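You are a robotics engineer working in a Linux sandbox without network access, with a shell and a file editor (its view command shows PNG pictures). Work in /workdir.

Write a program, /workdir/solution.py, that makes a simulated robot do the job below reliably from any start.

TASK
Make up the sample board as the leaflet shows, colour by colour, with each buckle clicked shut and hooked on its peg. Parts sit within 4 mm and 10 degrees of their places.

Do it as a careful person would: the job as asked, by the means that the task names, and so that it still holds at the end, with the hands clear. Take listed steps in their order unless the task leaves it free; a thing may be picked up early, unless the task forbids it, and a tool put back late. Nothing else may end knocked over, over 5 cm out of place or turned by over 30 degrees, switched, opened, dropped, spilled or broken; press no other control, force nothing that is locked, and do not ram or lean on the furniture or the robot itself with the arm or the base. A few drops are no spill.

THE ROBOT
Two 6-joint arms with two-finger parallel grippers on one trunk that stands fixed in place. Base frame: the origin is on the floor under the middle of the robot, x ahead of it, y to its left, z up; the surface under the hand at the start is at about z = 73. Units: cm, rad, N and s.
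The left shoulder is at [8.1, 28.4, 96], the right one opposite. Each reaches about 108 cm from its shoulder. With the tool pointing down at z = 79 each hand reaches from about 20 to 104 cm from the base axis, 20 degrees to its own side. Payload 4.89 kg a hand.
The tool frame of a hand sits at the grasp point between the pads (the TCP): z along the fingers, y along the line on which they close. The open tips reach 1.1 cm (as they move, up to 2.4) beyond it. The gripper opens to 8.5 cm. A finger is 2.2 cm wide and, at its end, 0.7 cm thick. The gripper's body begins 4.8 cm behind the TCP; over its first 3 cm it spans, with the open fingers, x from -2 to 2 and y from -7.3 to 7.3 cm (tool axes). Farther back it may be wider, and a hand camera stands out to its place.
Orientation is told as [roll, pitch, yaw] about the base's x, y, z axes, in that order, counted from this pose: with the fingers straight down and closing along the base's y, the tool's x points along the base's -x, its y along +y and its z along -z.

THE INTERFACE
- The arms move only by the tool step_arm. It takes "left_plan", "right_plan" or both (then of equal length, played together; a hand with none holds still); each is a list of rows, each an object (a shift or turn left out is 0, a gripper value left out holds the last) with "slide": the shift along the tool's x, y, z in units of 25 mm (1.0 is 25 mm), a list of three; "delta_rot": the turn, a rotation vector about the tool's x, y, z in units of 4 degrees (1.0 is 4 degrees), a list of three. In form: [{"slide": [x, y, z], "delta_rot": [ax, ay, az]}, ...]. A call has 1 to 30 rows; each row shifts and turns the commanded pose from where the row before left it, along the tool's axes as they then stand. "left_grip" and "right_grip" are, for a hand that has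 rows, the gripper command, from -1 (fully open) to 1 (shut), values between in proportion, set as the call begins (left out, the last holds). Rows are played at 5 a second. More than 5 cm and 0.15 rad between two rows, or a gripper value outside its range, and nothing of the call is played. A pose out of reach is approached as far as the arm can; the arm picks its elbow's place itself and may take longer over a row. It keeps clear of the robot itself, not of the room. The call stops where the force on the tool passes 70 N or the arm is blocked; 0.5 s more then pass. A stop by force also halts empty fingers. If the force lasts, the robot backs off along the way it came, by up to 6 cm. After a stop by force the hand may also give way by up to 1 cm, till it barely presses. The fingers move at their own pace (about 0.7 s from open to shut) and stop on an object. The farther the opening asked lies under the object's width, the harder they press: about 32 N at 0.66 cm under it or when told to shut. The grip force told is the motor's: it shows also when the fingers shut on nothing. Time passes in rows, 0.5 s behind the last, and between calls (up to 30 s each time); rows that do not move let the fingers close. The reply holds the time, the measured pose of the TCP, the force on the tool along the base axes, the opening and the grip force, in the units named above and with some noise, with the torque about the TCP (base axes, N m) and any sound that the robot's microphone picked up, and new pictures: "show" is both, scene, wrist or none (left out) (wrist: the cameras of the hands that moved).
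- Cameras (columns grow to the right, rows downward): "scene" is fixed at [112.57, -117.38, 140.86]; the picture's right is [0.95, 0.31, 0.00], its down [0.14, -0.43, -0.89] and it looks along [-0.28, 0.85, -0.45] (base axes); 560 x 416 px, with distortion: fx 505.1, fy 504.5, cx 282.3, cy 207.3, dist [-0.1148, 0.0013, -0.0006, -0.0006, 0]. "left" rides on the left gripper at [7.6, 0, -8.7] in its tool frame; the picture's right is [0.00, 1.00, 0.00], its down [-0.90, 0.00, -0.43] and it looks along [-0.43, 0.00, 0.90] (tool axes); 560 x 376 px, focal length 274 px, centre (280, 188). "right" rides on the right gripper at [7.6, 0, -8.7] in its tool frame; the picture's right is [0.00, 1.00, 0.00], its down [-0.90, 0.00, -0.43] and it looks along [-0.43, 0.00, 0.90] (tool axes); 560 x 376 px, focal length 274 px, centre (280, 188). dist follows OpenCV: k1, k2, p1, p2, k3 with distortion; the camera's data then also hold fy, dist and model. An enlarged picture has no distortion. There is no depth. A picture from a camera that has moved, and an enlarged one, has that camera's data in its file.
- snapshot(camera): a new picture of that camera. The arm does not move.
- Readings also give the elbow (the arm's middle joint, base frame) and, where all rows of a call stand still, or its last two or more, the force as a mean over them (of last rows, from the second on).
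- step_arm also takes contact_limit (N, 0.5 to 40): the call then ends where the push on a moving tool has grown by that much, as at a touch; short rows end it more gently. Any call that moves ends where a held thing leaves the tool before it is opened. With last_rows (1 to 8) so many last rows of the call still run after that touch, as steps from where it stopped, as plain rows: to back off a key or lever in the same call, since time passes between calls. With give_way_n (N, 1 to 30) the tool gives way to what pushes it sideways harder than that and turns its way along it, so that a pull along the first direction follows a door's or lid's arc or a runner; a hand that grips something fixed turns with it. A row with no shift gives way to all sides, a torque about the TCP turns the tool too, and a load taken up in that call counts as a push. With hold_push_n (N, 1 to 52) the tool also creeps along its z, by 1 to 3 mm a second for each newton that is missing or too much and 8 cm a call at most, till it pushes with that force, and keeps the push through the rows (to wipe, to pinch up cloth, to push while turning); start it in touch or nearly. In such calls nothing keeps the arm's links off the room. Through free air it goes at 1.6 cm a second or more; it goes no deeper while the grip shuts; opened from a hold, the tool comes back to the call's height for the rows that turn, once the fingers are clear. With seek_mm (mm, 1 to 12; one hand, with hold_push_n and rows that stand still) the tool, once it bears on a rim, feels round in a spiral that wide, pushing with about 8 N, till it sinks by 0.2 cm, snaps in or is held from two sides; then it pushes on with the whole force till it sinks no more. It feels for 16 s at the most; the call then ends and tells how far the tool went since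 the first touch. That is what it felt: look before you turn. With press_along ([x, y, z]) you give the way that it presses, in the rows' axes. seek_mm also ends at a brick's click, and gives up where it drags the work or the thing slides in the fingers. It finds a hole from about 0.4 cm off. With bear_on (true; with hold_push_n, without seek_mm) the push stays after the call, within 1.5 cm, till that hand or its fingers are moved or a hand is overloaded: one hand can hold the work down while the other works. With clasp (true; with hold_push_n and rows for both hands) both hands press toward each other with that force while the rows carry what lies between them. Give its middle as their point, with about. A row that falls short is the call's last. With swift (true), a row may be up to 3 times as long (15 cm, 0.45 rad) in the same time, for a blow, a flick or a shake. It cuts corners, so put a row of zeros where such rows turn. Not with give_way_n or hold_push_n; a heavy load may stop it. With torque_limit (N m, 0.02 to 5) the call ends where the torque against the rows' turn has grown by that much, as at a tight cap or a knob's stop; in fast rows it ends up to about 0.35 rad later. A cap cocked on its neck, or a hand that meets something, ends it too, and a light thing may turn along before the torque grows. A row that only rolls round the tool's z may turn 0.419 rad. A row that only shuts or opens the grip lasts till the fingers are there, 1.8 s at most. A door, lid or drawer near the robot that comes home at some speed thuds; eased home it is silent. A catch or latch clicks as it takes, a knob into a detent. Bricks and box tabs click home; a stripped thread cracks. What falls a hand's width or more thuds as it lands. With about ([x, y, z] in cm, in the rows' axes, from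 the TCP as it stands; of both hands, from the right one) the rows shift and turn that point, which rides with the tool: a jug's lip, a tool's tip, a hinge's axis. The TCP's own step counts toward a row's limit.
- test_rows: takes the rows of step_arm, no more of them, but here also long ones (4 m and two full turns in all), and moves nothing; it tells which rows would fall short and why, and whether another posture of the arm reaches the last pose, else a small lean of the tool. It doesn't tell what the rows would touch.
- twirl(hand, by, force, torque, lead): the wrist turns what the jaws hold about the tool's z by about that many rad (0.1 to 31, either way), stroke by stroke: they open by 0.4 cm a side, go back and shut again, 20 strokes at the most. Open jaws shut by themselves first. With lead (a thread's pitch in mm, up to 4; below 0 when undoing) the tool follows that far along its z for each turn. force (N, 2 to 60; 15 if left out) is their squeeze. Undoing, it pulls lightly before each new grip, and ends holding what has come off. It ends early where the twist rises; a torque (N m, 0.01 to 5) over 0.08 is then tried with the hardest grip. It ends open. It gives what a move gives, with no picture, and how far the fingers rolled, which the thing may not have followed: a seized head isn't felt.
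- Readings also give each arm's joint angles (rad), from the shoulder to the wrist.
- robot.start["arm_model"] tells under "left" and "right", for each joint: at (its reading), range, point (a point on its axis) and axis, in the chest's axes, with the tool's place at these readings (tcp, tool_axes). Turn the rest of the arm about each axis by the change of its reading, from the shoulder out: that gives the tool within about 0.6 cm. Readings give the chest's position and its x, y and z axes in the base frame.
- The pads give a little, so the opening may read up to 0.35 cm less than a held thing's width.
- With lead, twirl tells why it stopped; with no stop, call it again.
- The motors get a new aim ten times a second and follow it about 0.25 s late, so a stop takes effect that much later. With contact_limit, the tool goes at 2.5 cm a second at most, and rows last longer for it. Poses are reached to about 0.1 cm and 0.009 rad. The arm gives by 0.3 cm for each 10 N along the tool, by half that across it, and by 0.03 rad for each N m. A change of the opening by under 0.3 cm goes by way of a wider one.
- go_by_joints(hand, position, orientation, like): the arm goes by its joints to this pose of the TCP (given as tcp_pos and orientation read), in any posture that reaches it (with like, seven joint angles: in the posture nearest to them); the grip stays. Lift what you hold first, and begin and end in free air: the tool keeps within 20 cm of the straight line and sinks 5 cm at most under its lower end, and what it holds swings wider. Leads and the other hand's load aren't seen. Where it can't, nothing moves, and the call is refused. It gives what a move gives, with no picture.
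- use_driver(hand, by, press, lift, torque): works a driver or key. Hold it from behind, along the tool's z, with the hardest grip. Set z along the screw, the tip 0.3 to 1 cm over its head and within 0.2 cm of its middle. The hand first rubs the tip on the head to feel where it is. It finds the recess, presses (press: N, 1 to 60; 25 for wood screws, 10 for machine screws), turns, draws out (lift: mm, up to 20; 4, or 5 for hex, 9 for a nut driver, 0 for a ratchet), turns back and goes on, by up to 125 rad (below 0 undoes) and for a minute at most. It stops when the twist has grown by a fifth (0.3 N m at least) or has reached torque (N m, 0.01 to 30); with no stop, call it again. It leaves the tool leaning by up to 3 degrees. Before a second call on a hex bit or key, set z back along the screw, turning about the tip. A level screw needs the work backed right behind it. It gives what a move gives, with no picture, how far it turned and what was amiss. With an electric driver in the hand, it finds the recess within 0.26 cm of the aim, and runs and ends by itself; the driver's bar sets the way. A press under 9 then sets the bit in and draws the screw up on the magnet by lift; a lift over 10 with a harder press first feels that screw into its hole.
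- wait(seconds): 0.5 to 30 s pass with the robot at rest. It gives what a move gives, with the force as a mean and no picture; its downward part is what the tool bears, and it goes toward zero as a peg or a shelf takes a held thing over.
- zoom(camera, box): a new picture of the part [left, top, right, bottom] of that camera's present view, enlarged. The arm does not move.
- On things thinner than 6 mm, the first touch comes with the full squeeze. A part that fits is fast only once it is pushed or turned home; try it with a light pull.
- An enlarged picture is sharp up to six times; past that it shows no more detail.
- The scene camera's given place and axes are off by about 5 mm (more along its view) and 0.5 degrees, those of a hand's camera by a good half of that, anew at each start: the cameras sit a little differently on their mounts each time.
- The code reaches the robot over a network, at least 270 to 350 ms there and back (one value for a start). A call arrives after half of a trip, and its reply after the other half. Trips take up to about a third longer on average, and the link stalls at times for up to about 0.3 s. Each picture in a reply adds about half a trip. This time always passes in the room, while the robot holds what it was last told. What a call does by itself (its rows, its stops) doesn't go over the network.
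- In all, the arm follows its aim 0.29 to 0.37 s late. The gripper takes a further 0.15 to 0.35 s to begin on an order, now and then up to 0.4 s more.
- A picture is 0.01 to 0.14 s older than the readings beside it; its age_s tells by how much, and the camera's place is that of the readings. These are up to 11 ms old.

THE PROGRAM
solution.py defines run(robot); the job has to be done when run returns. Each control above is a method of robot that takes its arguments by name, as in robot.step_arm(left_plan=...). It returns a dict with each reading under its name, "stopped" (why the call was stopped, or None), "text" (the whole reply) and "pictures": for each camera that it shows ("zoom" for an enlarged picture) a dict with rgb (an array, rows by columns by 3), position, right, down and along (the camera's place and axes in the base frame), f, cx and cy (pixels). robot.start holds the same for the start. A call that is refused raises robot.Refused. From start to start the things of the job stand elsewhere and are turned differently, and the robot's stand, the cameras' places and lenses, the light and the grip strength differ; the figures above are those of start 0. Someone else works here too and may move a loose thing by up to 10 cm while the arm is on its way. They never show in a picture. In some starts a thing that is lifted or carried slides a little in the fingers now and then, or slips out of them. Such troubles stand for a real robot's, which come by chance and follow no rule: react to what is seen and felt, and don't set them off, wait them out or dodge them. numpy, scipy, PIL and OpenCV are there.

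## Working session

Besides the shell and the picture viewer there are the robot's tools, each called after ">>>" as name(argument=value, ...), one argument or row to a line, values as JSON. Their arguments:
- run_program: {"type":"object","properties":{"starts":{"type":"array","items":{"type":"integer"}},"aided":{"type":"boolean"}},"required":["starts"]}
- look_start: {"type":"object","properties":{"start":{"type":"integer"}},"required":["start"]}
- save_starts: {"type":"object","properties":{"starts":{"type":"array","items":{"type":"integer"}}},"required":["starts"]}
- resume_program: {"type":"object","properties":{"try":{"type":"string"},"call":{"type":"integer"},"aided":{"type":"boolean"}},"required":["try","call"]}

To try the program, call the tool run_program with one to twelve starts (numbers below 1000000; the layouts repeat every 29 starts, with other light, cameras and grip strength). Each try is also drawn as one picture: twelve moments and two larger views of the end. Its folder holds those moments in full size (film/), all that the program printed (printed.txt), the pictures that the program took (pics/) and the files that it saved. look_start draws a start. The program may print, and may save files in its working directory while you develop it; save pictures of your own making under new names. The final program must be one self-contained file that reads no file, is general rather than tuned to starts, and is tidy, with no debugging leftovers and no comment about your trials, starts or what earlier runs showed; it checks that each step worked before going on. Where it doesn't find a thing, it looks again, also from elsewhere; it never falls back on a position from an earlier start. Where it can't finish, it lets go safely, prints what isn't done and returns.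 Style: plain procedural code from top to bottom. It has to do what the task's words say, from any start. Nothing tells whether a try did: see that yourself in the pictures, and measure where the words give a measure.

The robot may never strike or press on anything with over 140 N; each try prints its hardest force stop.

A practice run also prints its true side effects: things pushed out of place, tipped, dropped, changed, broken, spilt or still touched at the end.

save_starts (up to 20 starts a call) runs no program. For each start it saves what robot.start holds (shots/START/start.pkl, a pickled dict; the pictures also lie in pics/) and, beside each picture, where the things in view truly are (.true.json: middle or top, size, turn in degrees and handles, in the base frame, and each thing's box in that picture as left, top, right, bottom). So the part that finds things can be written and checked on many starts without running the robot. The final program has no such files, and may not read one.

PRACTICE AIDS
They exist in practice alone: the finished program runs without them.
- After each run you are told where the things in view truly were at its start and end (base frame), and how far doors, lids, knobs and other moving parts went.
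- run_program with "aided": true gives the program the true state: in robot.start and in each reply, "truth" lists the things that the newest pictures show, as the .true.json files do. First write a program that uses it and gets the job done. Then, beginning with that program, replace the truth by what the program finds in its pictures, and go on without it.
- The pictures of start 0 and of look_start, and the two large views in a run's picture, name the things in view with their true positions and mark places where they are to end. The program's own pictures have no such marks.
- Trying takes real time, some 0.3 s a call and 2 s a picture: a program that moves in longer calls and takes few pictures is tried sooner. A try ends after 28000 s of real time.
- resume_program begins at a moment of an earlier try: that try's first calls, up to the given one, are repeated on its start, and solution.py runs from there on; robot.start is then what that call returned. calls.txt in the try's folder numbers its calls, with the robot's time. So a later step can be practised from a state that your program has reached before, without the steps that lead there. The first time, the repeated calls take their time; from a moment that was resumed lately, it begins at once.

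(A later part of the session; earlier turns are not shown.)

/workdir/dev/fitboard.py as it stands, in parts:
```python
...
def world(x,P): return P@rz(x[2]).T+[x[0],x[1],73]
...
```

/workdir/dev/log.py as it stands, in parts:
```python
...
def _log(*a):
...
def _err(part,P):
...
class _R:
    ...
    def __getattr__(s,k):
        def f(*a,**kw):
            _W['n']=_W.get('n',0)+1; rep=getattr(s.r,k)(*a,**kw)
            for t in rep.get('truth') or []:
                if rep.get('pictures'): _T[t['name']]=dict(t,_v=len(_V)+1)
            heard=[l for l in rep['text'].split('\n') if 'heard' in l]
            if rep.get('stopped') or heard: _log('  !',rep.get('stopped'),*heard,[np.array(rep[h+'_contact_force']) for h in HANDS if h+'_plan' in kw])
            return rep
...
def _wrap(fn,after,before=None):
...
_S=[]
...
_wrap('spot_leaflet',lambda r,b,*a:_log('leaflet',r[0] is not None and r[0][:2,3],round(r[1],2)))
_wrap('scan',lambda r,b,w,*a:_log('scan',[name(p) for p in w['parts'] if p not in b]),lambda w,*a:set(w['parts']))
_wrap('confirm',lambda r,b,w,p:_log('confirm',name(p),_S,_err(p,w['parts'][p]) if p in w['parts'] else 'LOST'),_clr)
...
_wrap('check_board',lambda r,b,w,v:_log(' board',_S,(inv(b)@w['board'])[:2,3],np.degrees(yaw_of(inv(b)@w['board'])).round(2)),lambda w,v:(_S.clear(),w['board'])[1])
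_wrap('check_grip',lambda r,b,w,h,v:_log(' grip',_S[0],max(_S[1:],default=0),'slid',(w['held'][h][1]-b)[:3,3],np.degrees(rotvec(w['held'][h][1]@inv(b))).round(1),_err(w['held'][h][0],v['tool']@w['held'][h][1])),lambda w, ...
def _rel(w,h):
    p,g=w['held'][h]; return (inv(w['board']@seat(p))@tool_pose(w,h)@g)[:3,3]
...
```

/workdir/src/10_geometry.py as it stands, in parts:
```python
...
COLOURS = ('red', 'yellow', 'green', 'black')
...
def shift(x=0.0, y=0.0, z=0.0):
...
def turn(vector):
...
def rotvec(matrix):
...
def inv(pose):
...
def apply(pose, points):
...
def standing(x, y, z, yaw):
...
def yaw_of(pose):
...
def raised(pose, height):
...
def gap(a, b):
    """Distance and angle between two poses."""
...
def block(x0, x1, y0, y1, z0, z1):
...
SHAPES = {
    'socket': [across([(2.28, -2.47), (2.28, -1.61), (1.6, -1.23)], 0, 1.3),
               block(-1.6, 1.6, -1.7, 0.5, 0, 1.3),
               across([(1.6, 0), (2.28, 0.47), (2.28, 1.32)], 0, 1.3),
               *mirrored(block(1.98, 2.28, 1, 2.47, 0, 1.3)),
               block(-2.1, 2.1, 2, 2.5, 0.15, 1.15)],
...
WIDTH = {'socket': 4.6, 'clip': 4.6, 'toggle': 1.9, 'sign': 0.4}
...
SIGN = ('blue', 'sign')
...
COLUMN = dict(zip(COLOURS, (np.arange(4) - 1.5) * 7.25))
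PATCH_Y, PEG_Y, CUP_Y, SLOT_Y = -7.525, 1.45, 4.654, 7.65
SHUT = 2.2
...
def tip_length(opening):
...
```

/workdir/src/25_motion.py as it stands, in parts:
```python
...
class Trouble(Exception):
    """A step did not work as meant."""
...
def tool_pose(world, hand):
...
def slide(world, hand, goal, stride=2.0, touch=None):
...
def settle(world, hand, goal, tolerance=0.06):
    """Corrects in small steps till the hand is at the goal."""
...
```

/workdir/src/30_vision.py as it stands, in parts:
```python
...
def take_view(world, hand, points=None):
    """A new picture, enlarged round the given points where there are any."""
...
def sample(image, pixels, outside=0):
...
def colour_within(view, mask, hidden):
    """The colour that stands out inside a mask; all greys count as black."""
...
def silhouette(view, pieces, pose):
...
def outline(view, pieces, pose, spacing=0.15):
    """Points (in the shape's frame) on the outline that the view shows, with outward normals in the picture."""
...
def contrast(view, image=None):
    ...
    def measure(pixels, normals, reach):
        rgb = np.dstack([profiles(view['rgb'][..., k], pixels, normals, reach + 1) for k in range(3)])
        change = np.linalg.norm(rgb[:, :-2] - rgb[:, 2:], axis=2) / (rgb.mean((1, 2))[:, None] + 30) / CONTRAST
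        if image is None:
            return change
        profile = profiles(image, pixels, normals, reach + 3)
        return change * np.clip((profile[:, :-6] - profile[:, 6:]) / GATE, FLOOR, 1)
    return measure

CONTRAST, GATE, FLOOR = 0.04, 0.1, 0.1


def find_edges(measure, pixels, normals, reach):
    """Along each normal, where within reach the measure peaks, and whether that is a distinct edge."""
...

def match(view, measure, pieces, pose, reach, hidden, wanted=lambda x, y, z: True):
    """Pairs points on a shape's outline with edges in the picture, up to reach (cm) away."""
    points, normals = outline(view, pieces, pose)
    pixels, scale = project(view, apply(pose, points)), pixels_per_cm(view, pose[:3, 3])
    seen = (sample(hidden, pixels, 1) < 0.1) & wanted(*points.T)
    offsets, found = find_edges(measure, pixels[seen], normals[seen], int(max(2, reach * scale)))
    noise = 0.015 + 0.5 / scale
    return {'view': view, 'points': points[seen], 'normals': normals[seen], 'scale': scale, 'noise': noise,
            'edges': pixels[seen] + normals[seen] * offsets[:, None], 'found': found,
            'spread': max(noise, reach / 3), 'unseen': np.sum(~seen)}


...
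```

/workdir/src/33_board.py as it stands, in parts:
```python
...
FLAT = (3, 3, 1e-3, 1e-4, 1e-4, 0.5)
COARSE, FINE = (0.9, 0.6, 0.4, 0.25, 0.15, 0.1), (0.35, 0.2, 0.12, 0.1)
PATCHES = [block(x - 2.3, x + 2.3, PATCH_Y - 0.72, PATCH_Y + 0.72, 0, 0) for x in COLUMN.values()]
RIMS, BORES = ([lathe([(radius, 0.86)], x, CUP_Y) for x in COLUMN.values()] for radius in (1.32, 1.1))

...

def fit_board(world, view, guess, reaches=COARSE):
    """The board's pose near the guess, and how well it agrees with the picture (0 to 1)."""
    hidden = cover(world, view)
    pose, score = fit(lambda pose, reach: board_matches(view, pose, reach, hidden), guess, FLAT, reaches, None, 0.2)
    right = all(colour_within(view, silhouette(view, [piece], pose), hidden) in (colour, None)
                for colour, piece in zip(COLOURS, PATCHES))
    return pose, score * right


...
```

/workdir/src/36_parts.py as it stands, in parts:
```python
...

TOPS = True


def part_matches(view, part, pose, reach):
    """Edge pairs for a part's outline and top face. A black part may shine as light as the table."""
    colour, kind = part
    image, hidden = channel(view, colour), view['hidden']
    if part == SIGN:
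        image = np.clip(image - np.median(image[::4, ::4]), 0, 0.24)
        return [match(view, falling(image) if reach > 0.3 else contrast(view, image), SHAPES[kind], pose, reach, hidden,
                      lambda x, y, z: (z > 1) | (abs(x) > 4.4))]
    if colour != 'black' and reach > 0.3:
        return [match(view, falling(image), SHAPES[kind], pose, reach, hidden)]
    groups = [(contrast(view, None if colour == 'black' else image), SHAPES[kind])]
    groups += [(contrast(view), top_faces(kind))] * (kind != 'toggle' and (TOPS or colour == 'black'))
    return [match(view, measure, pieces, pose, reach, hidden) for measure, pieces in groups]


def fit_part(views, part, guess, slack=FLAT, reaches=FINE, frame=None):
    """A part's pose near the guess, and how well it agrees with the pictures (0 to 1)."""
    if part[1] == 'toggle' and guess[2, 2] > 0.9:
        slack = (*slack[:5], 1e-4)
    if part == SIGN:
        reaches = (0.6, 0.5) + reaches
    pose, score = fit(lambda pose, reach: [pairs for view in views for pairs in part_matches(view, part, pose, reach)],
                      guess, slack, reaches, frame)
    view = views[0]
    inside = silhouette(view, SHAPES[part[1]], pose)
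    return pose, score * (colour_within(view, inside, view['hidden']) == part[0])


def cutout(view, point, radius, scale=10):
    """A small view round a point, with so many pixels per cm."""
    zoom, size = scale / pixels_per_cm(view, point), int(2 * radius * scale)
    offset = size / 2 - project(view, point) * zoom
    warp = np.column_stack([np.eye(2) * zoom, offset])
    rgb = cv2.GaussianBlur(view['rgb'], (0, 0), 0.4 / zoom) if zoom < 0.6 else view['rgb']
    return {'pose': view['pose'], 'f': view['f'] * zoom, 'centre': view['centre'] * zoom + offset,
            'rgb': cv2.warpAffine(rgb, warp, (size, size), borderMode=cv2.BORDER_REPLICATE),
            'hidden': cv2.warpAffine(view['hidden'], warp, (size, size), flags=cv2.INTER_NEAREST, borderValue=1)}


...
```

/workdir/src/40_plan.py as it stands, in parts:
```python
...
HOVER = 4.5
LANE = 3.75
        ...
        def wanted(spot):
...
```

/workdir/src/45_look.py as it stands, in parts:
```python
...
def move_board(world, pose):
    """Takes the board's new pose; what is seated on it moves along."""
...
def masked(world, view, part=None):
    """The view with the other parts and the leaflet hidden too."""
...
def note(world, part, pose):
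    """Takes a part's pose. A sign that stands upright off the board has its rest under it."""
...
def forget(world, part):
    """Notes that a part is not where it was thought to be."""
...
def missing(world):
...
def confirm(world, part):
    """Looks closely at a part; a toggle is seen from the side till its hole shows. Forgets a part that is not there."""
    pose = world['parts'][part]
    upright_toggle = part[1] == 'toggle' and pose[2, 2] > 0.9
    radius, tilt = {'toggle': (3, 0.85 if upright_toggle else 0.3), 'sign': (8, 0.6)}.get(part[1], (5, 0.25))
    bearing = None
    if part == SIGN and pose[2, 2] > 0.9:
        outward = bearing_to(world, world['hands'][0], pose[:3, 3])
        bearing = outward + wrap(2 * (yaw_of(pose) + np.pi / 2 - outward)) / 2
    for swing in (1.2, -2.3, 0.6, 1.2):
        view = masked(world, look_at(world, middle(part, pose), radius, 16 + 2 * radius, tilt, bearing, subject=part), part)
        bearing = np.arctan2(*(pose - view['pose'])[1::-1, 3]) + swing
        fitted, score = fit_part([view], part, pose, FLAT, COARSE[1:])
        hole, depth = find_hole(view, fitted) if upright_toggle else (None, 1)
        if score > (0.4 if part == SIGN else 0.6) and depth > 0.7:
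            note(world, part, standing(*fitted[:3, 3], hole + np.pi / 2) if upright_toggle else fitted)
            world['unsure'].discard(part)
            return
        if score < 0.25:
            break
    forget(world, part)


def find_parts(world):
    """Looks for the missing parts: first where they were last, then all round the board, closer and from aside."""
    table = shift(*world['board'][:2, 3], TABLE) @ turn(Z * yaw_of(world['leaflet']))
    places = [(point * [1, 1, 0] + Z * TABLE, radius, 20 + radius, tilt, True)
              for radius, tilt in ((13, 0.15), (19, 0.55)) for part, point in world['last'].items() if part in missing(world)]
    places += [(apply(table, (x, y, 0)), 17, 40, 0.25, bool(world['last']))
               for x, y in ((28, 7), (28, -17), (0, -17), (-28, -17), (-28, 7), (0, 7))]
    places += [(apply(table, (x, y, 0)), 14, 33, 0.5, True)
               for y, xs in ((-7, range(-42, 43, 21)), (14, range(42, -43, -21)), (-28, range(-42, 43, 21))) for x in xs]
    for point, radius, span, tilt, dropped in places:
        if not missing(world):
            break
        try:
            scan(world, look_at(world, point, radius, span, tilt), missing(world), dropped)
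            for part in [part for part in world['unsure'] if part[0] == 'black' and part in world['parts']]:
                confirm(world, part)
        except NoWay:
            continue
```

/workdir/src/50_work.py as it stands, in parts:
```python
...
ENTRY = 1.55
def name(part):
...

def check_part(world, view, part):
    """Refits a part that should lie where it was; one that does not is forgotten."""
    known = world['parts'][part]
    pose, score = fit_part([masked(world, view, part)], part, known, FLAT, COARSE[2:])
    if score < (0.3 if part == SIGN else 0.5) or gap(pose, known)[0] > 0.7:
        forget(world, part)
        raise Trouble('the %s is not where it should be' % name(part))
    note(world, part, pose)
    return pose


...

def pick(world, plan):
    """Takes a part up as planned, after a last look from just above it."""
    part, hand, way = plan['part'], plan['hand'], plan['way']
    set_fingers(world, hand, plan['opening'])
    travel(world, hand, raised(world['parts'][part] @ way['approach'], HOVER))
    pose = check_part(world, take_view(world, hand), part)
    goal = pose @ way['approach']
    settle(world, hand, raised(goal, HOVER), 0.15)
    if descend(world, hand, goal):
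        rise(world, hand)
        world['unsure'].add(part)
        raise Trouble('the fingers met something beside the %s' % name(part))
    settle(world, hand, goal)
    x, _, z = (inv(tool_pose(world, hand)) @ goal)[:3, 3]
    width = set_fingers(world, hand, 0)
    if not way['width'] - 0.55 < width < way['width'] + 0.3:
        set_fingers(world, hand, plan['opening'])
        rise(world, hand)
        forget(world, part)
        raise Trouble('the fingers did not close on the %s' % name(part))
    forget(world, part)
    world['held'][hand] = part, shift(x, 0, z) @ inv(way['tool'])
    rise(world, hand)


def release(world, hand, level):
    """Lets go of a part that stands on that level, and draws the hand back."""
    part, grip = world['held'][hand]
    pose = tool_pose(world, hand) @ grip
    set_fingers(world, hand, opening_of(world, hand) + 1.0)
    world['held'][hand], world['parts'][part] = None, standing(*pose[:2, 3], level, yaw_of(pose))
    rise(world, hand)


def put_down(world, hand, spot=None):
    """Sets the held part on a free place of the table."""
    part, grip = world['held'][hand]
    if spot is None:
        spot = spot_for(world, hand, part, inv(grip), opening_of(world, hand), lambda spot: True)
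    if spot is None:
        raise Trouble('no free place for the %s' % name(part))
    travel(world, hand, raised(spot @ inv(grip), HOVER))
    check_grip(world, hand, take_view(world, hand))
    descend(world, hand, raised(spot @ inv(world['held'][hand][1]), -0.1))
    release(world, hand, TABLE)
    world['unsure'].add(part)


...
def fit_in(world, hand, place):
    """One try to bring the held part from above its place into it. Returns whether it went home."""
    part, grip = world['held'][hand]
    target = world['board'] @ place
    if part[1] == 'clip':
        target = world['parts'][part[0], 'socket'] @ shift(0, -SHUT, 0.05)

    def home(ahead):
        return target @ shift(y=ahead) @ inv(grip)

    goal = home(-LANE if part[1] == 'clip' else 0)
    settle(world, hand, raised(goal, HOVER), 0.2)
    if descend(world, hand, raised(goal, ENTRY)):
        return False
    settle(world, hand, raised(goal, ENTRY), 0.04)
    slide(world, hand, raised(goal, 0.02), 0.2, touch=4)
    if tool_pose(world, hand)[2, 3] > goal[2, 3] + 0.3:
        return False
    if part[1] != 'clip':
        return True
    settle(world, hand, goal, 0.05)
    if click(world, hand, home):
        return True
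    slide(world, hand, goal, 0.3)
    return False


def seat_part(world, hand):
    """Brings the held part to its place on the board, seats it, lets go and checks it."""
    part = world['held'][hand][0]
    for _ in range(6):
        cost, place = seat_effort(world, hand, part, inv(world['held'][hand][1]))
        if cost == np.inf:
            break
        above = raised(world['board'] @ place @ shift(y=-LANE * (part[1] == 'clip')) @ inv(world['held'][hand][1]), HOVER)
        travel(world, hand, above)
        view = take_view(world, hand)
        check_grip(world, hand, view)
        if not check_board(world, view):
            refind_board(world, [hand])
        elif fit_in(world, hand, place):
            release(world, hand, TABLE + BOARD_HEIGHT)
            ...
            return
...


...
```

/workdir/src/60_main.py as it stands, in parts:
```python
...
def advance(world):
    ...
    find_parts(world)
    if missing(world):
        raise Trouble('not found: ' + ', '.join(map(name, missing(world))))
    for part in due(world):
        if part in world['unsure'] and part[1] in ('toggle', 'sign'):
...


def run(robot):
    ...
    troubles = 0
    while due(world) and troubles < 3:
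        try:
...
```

View /tmp/a.png

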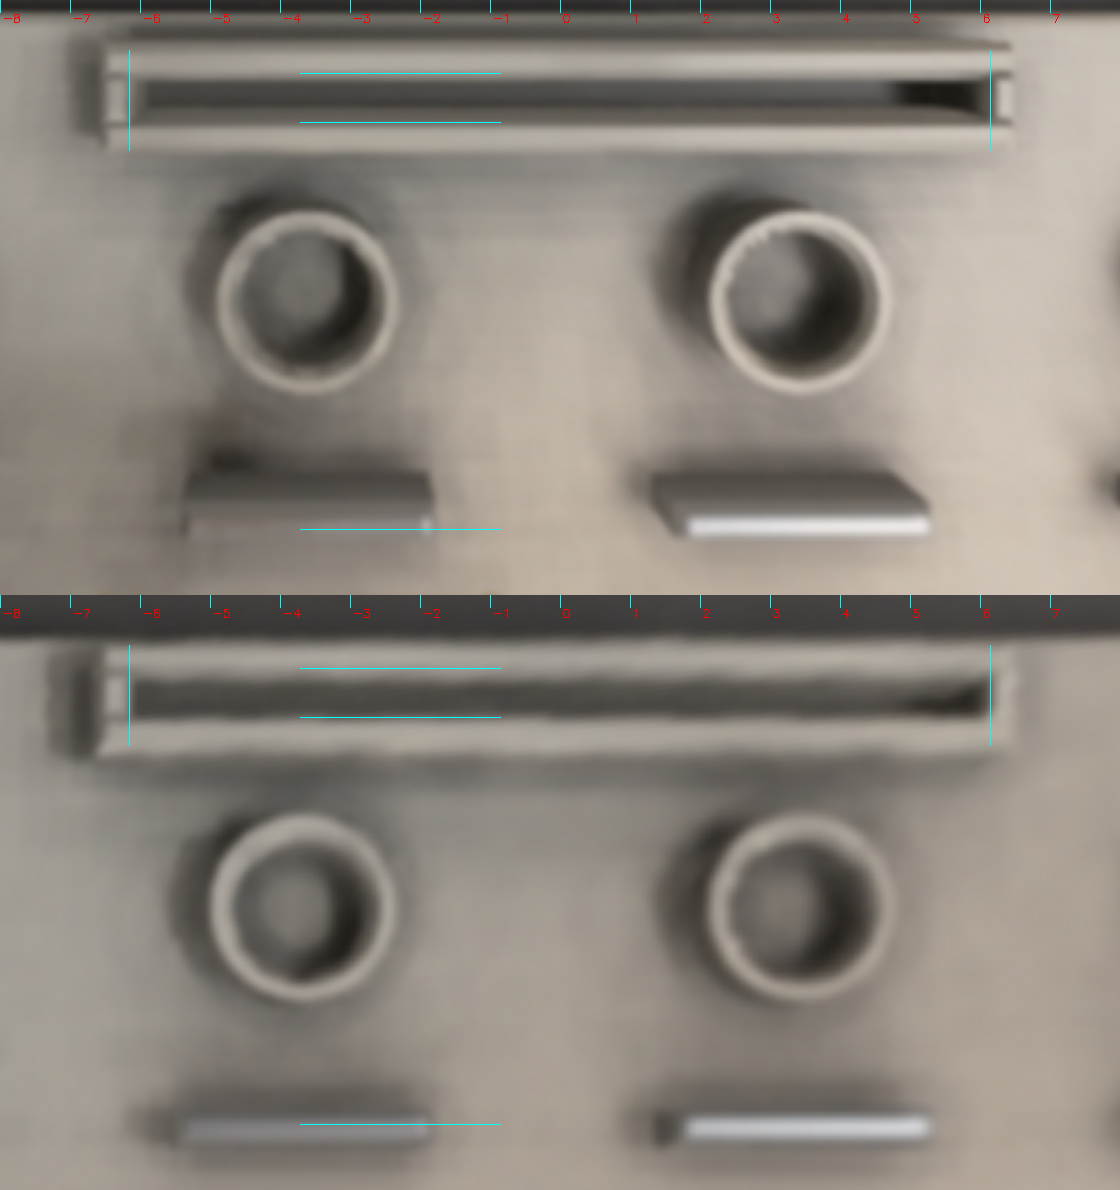

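```bash
cd /workdir; python3 - <<'E'
def sub(p,*pairs):
    s=open(p).read()
    for a,b in zip(pairs[::2],pairs[1::2]):
        assert a in s,(p,a); s=s.replace(a,b)
    open(p,'w').write(s)
def between(p,a,b,new):
    s=open(p).read(); i=s.index(a); j=s.index(b,i+1) if b else len(s); open(p,'w').write(s[:i]+new+s[j:])
open('dev/ed.py','w').write('''def sub(p,*pairs):
    p='/workdir/'+p; s=open(p).read()
    for a,b in zip(pairs[::2],pairs[1::2]):
        assert a in s,(p,a); s=s.replace(a,b)
    open(p,'w').write(s)
def between(p,a,b,new):
    p='/workdir/'+p; s=open(p).read(); i=s.index(a); j=s.index(b,i+1) if b else len(s); open(p,'w').write(s[:i]+new+s[j:])
''')
sub('src/10_geometry.py','* 7.25','* 7.2','-7.525, 1.45, 4.654, 7.65','-7.475, 1.44, 4.623, 7.59')
sub('src/33_board.py','x - 2.3, x + 2.3, PATCH_Y - 0.72, PATCH_Y + 0.72','x - 2.28, x + 2.28, PATCH_Y - 0.71, PATCH_Y + 0.71','(radius, 0.86)','(radius, 0.87)','(1.32, 1.1)','(1.34, 1.075)',
'''    right = all(colour_within(view, silhouette(view, [piece], pose), hidden) in (colour, None)
                for colour, piece in zip(COLOURS, PATCHES))
    return pose, score * right''','''    wrong = sum(colour_within(view, silhouette(view, [piece], pose), hidden) not in (colour, None)
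                for colour, piece in zip(COLOURS, PATCHES))
    return pose, score * (wrong < 2)''',
'''def fit_board(world, view, guess, reaches=COARSE):''','''def fit_board(world, view, guess, reaches=COARSE, slack=FLAT):''','guess, FLAT, reaches, None, 0.2)','guess, slack, reaches, None, 0.1)')
sub('src/30_vision.py','''/ (rgb.mean((1, 2))[:, None] + 30) / CONTRAST''','''/ (rgb.sum(2).sum(1)[:, None] / rgb.shape[1] + 90) * 75''','/ GATE, FLOOR, 1)','/ 0.1, 0.1, 1)','''CONTRAST, GATE, FLOOR = 0.04, 0.1, 0.1


''','',
'''    points, normals = outline(view, pieces, pose)
''','''    points, normals = outline(view, pieces, pose)
    points, normals = points[wanted(*points.T)], normals[wanted(*points.T)]
''',"(sample(hidden, pixels, 1) < 0.1) & wanted(*points.T)","sample(hidden, pixels, 1) < 0.1",'wanted=lambda x, y, z: True','wanted=lambda x, y, z: np.isfinite(x)')
sub('src/36_parts.py','''TOPS = True


''','',"(kind != 'toggle' and (TOPS or colour == 'black'))","(kind != 'toggle')",
'slack=FLAT, reaches=FINE, frame=None):','slack=FLAT, reaches=FINE, frame=None, least_seen=0.6):','guess, slack, reaches, frame)','guess, slack, reaches, frame, least_seen)',
'''def cutout(''','''def fit_either_way(view, part, guess):
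    """Like fit_part; a socket, which looks much the same from both ends, is also tried back to front."""
    guesses = [guess] + [guess @ turn(Z * np.pi) @ shift(y=y) for y in (0, 1.1)] * (part[1] == 'socket')
    return max((fit_part([view], part, guess, FLAT, COARSE[1:]) for guess in guesses), key=lambda entry: entry[1])


def cutout(''')
sub('src/45_look.py',"fit_part([view], part, pose, FLAT, COARSE[1:])","fit_either_way(view, part, pose)")
between('src/50_work.py','def check_part','def pick','''def corners(part, pose):
    """Points round a part, with a margin."""
    points = np.vstack(SHAPES[part[1]])
    return apply(pose, block(*np.column_stack([points.min(0) - 0.6, points.max(0) + 0.6]).ravel()))


def check_part(world, view, part):
    """Refits a part that should lie where it was; one that does not is forgotten."""
    known, view = world['parts'][part], masked(world, view, part)
    if part in world['unsure']:
        pose, score = fit_either_way(view, part, known)
    else:
        pose, score = fit_part([view], part, known, FLAT, COARSE[1:], least_seen=0.3)
    if score < (0.3 if part == SIGN else 0.5) or gap(pose, known)[0] > 1.5:
        forget(world, part)
        raise Trouble('the %s is not where it should be' % name(part))
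    note(world, part, pose)
    world['unsure'].discard(part)
    return pose


def check_board(world, view):
    """Refits the board in a view from close by. Returns whether it is still about where it was."""
    pose, score = fit_board(world, view, world['board'], FINE, (0.3, 0.3, 1e-3, 1e-4, 1e-4, 0.01))
    if score > 0.6:
        move_board(world, pose)
    return score > 0.6


def check_grip(world, hand):
    """Measures how the held part sits in the fingers; it may have slid along the pads or turned between them."""
    (part, grip), tool = world['held'][hand], tool_pose(world, hand)
    view = masked(world, take_view(world, hand, corners(part, tool @ grip)), part)
    guess, pads = view['tool'] @ grip, view['tool'] @ shift(z=tip_length(WIDTH[part[1]]) - 0.8)
    pose, score = fit_part([view], part, guess, (0.04, 0.02, 0.03, 0.003, 0.004, 0.004), FINE, pads, 0.4)
    starts = [np.eye(4)] + [shift(x, 0, z) @ turn(Y * angle) for x, z, angle in
                            itertools.product((0, -0.6, 0.6), (0, 0.6), (0, -0.25, 0.25))] * int(score < 0.6)
    slid, better = max((fit_part([view], part, pads @ start @ inv(pads) @ guess, (0.5, 0.02, 0.5, 0.005, 0.15, 0.01),
                                 COARSE[1:], pads, 0.4) for start in starts), key=lambda entry: entry[1])
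    if max(score, better) < 0.3:
        raise Trouble('the %s is not seen in the fingers' % name(part))
    world['held'][hand] = part, inv(view['tool']) @ (slid if better > score + 0.12 else pose)


''')
sub('src/50_work.py',"    pose = check_part(world, take_view(world, hand), part)\n    goal = pose @ way['approach']\n    settle(world, hand, raised(goal, HOVER), 0.15)\n",
'''    expected = world['parts'][part]
    pose = check_part(world, take_view(world, hand, corners(part, expected)), part)
    if gap(pose, expected)[0] > 0.6 or gap(pose, expected)[1] > 0.15:
        world['unsure'].add(part)
        raise Trouble('the %s lies otherwise than thought' % name(part))
    goal = pose @ way['approach']
    settle(world, hand, raised(goal, HOVER), 0.15)
''',"    settle(world, hand, goal)\n    x, _","    settle(world, hand, goal, 0.1)\n    x, _",
"    check_grip(world, hand, take_view(world, hand))\n","    check_grip(world, hand)\n",
"[hand][1]), -0.1))","[hand][1]), -0.3))",
'''        view = take_view(world, hand)
        check_grip(world, hand, view)
        if not check_board(world, view):''','''        steady = check_board(world, take_view(world, hand))
        check_grip(world, hand)
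        if not steady:''',
'''    settle(world, hand, raised(goal, ENTRY), 0.04)
    slide(world, hand, raised(goal, 0.02), 0.2, touch=4)
    if tool_pose(world, hand)[2, 3] > goal[2, 3] + 0.3:
        return False
    if part[1] != 'clip':
        return True
    settle(world, hand, goal, 0.05)
''','''    settle(world, hand, raised(goal, ENTRY), 0.05)
    slide(world, hand, raised(goal, -0.3), 0.2, touch=4)
    above = tool_pose(world, hand)[2, 3] - goal[2, 3]
    if above > 0.4:
        return False
    if part[1] != 'clip':
        return True
    target = raised(target, above + 0.1)
    goal = home(-LANE)
    settle(world, hand, goal, 0.05)
''',"shift(0, -SHUT, 0.05)","shift(y=-SHUT)",
"    world['held'][hand], world['parts'][part] = None, standing(*pose[:2, 3], level, yaw_of(pose))\n","    world['held'][hand], world['parts'][part] = None, standing(*pose[:2, 3], level, yaw_of(pose))\n    world['unsure'].discard(part)\n")
between('dev/log.py',"_wrap('check_grip'","def _rel","""_wrap('check_grip',lambda r,b,w,h:_log(' grip',_S[0],max(_S[1:],default=0),'slid',(w['held'][h][1]-b)[:3,3],np.degrees(rotvec(w['held'][h][1]@inv(b))).round(1),_err(w['held'][h][0],tool_pose(w,h)@w['held'][h][1])),lambda w,h:(_S.clear(),w['held'][h][1])[1])
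_E=[]
def _fo(r,b,w,h,poses,*a,**k): _E.append((tool_pose(w,h)-poses[-1])[:3,3])
_wrap('follow',_fo)
_wrap('settle',lambda r,b,w,h,g,*a:len(_E)>1 and _log('  settle',*a,b,*_E),lambda w,h,g,*a:(_E.clear(),(tool_pose(w,h)-g)[:3,3])[1])
""")
sub('dev/log.py',"_log('  !',rep.get('stopped'),","_log('  !',(rep.get('stopped') or '').replace('the force on the tool changed by as much as was asked; the commanded pose now lies on the row\\'s line, as far along as the tool got','touch'),",
"_log('scan',[name(p) for p in w['parts'] if p not in b])","set(w['parts'])-b and _log('scan',[name(p) for p in w['parts'] if p not in b])")
sub('src/60_main.py','''    if missing(world):
        raise Trouble('not found: ' + ', '.join(map(name, missing(world))))
''','''    if missing(world):
        raise Trouble('not found: ' + ', '.join(map(name, missing(world))))
''','troubles < 3','troubles < 3 and world[\'reply\'][\'clock\'] < 1100')
sub('src/45_look.py',"    for point, radius, span, tilt, dropped in places:","    for point, radius, span, tilt, dropped in places[:9]:")
E
OMP_NUM_THREADS=1 python3 dev/evalfit.py "1"; python3 dev/build.py dev/log.py
```

```text
1
h rms [0.02 0.04 0.15 1.39 0.17 0.81 0.64] minscore 0.55
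t rms [0.05 0.06 0.   0.   0.33 0.8  0.45] minscore 0.61
s rms [0.08 0.06 0.   0.   0.21 0.81 0.51] minscore 0.7
```

>>> run_program(
  starts=[0,3],
  aided=true,
)

```text
start 0: the program ran to its end; ended at 1149 s after 581 calls; force stops 0; side effects: none; picture: runs/015_start0/film.png
truly, at the start (base frame, cm): sample board middle [86.1, -3.4, 74.2], turned -47.0 degrees; red buckle socket middle [105.7, -31.5, 73.6], turned -60.0 degrees; red cord toggle middle [81.3, -22.1, 74.7], turned -133.0 degrees; yellow buckle socket middle [64.8, 8.7, 73.6], turned -55.0 degrees; yellow cord toggle middle [76.9, -23.2, 74.7], turned -127.0 degrees; green buckle socket middle [107.3, -22.4, 73.6], turned -58.0 degrees; green cord toggle middle [54.5, 18.4, 74.7], turned -88.0 degrees; black buckle socket middle [63.9, 20.1, 73.6], turned -25.0 degrees; black cord toggle middle [94.4, -34.2, 74.7], turned 27.0 degrees; blue sign middle [75.8, 27.3, 76.5], turned 20.0 degrees; red buckle clip middle [66.1, -6.7, 73.6], turned -21.0 degrees; yellow buckle clip middle [86.5, -25.5, 73.6], turned -30.0 degrees; green buckle clip middle [56.2, 1.5, 73.6], turned -65.0 degrees; black buckle clip middle [96.6, -26.9, 73.6], turned -35.0 degrees; green webbing roll middle [84.4, 38.4, 76.7], turned 45.0 degrees; sign rest middle [75.8, 27.3, 73.7], turned 20.0 degrees
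truly, at the end (base frame, cm): sample board middle [86.6, -2.9, 74.2], turned -49.0 degrees; red buckle socket middle [79.4, 5.0, 74.9], turned -49.0 degrees; red cord toggle middle [82.9, 8.2, 75.9], turned 131.0 degrees; yellow buckle socket middle [84.1, -0.3, 74.9], turned -49.0 degrees; yellow cord toggle middle [87.7, 2.8, 75.9], turned -49.0 degrees; green buckle socket middle [88.8, -5.7, 74.9], turned -49.0 degrees; green cord toggle middle [92.4, -2.6, 75.9], turned -47.0 degrees; black buckle socket middle [93.6, -11.1, 74.9], turned -49.0 degrees; black cord toggle middle [94.4, -34.2, 74.7], turned 27.0 degrees; blue sign middle [75.8, 27.3, 76.5], turned 20.0 degrees; red buckle clip middle [77.7, 3.6, 74.9], turned -49.0 degrees; yellow buckle clip middle [82.4, -1.8, 74.9], turned -49.0 degrees; green buckle clip middle [87.1, -7.2, 74.9], turned -49.0 degrees; black buckle clip middle [91.9, -12.6, 74.9], turned -49.0 degrees
the red toggle is not seen in the fingers
the yellow toggle does not go into its place as it is held
the green toggle is not where it should be

start 3: the program ran to its end; ended at 879 s after 468 calls; force stops 0; side effects: sb clip red is still touched; picture: runs/015_start3/film.png
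truly, at the start (base frame, cm): sample board middle [74.5, 48.5, 74.2], turned 7.0 degrees; red buckle socket middle [106.8, 53.5, 73.6], turned 39.0 degrees; red cord toggle middle [70.7, 31.6, 74.7], turned -106.0 degrees; yellow buckle socket middle [52.3, 56.4, 73.6], turned -4.0 degrees; yellow cord toggle middle [51.9, 41.2, 74.7], turned 81.0 degrees; green buckle socket middle [96.8, 58.3, 73.6], turned 6.0 degrees; green cord toggle middle [39.6, 31.1, 74.7], turned 109.0 degrees; black buckle socket middle [37.1, 50.1, 73.6], turned 12.0 degrees; black cord toggle middle [47.8, 50.3, 74.7], turned -143.0 degrees; blue sign middle [41.9, 60.2, 76.5], turned 59.0 degrees; red buckle clip middle [53.8, 47.6, 73.6], turned -7.0 degrees; yellow buckle clip middle [95.4, 47.1, 73.6], turned 8.0 degrees; green buckle clip middle [50.5, 32.0, 73.6], turned 36.0 degrees; black buckle clip middle [98.0, 32.3, 73.6], turned 11.0 degrees; sign rest middle [41.9, 60.2, 73.7], turned 59.0 degrees; green webbing roll middle [42.5, 81.8, 76.7], turned 90.0 degrees
truly, at the end (base frame, cm): sample board middle [74.3, 55.0, 74.2], turned -16.0 degrees; red buckle socket middle [36.9, 49.9, 106.2], turned 105.0 degrees; red cord toggle middle [70.7, 31.6, 74.7], turned -106.0 degrees; yellow buckle socket middle [70.8, 55.7, 74.8], turned -16.0 degrees; yellow cord toggle middle [51.9, 41.2, 74.7], turned 81.0 degrees; green buckle socket middle [77.6, 53.8, 74.9], turned -17.0 degrees; green cord toggle middle [39.6, 31.1, 74.7], turned 109.0 degrees; black buckle socket middle [84.5, 51.8, 74.8], turned -17.0 degrees; black cord toggle middle [47.8, 50.3, 74.7], turned -143.0 degrees; blue sign middle [41.9, 60.2, 76.5], turned 59.0 degrees; red buckle clip middle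 [38.6, 50.3, 107.5], turned 105.0 degrees; yellow buckle clip middle [95.4, 47.1, 73.6], turned 8.0 degrees; green buckle clip middle [76.9, 51.7, 74.9], turned -17.0 degrees; black buckle clip middle [98.0, 32.3, 73.6], turned 11.0 degrees; sign rest middle [41.9, 60.2, 73.7], turned 59.0 degrees
the red clip does not go into its place as it is held
the red clip does not sit right
the red clip does not go into its place as it is held
```

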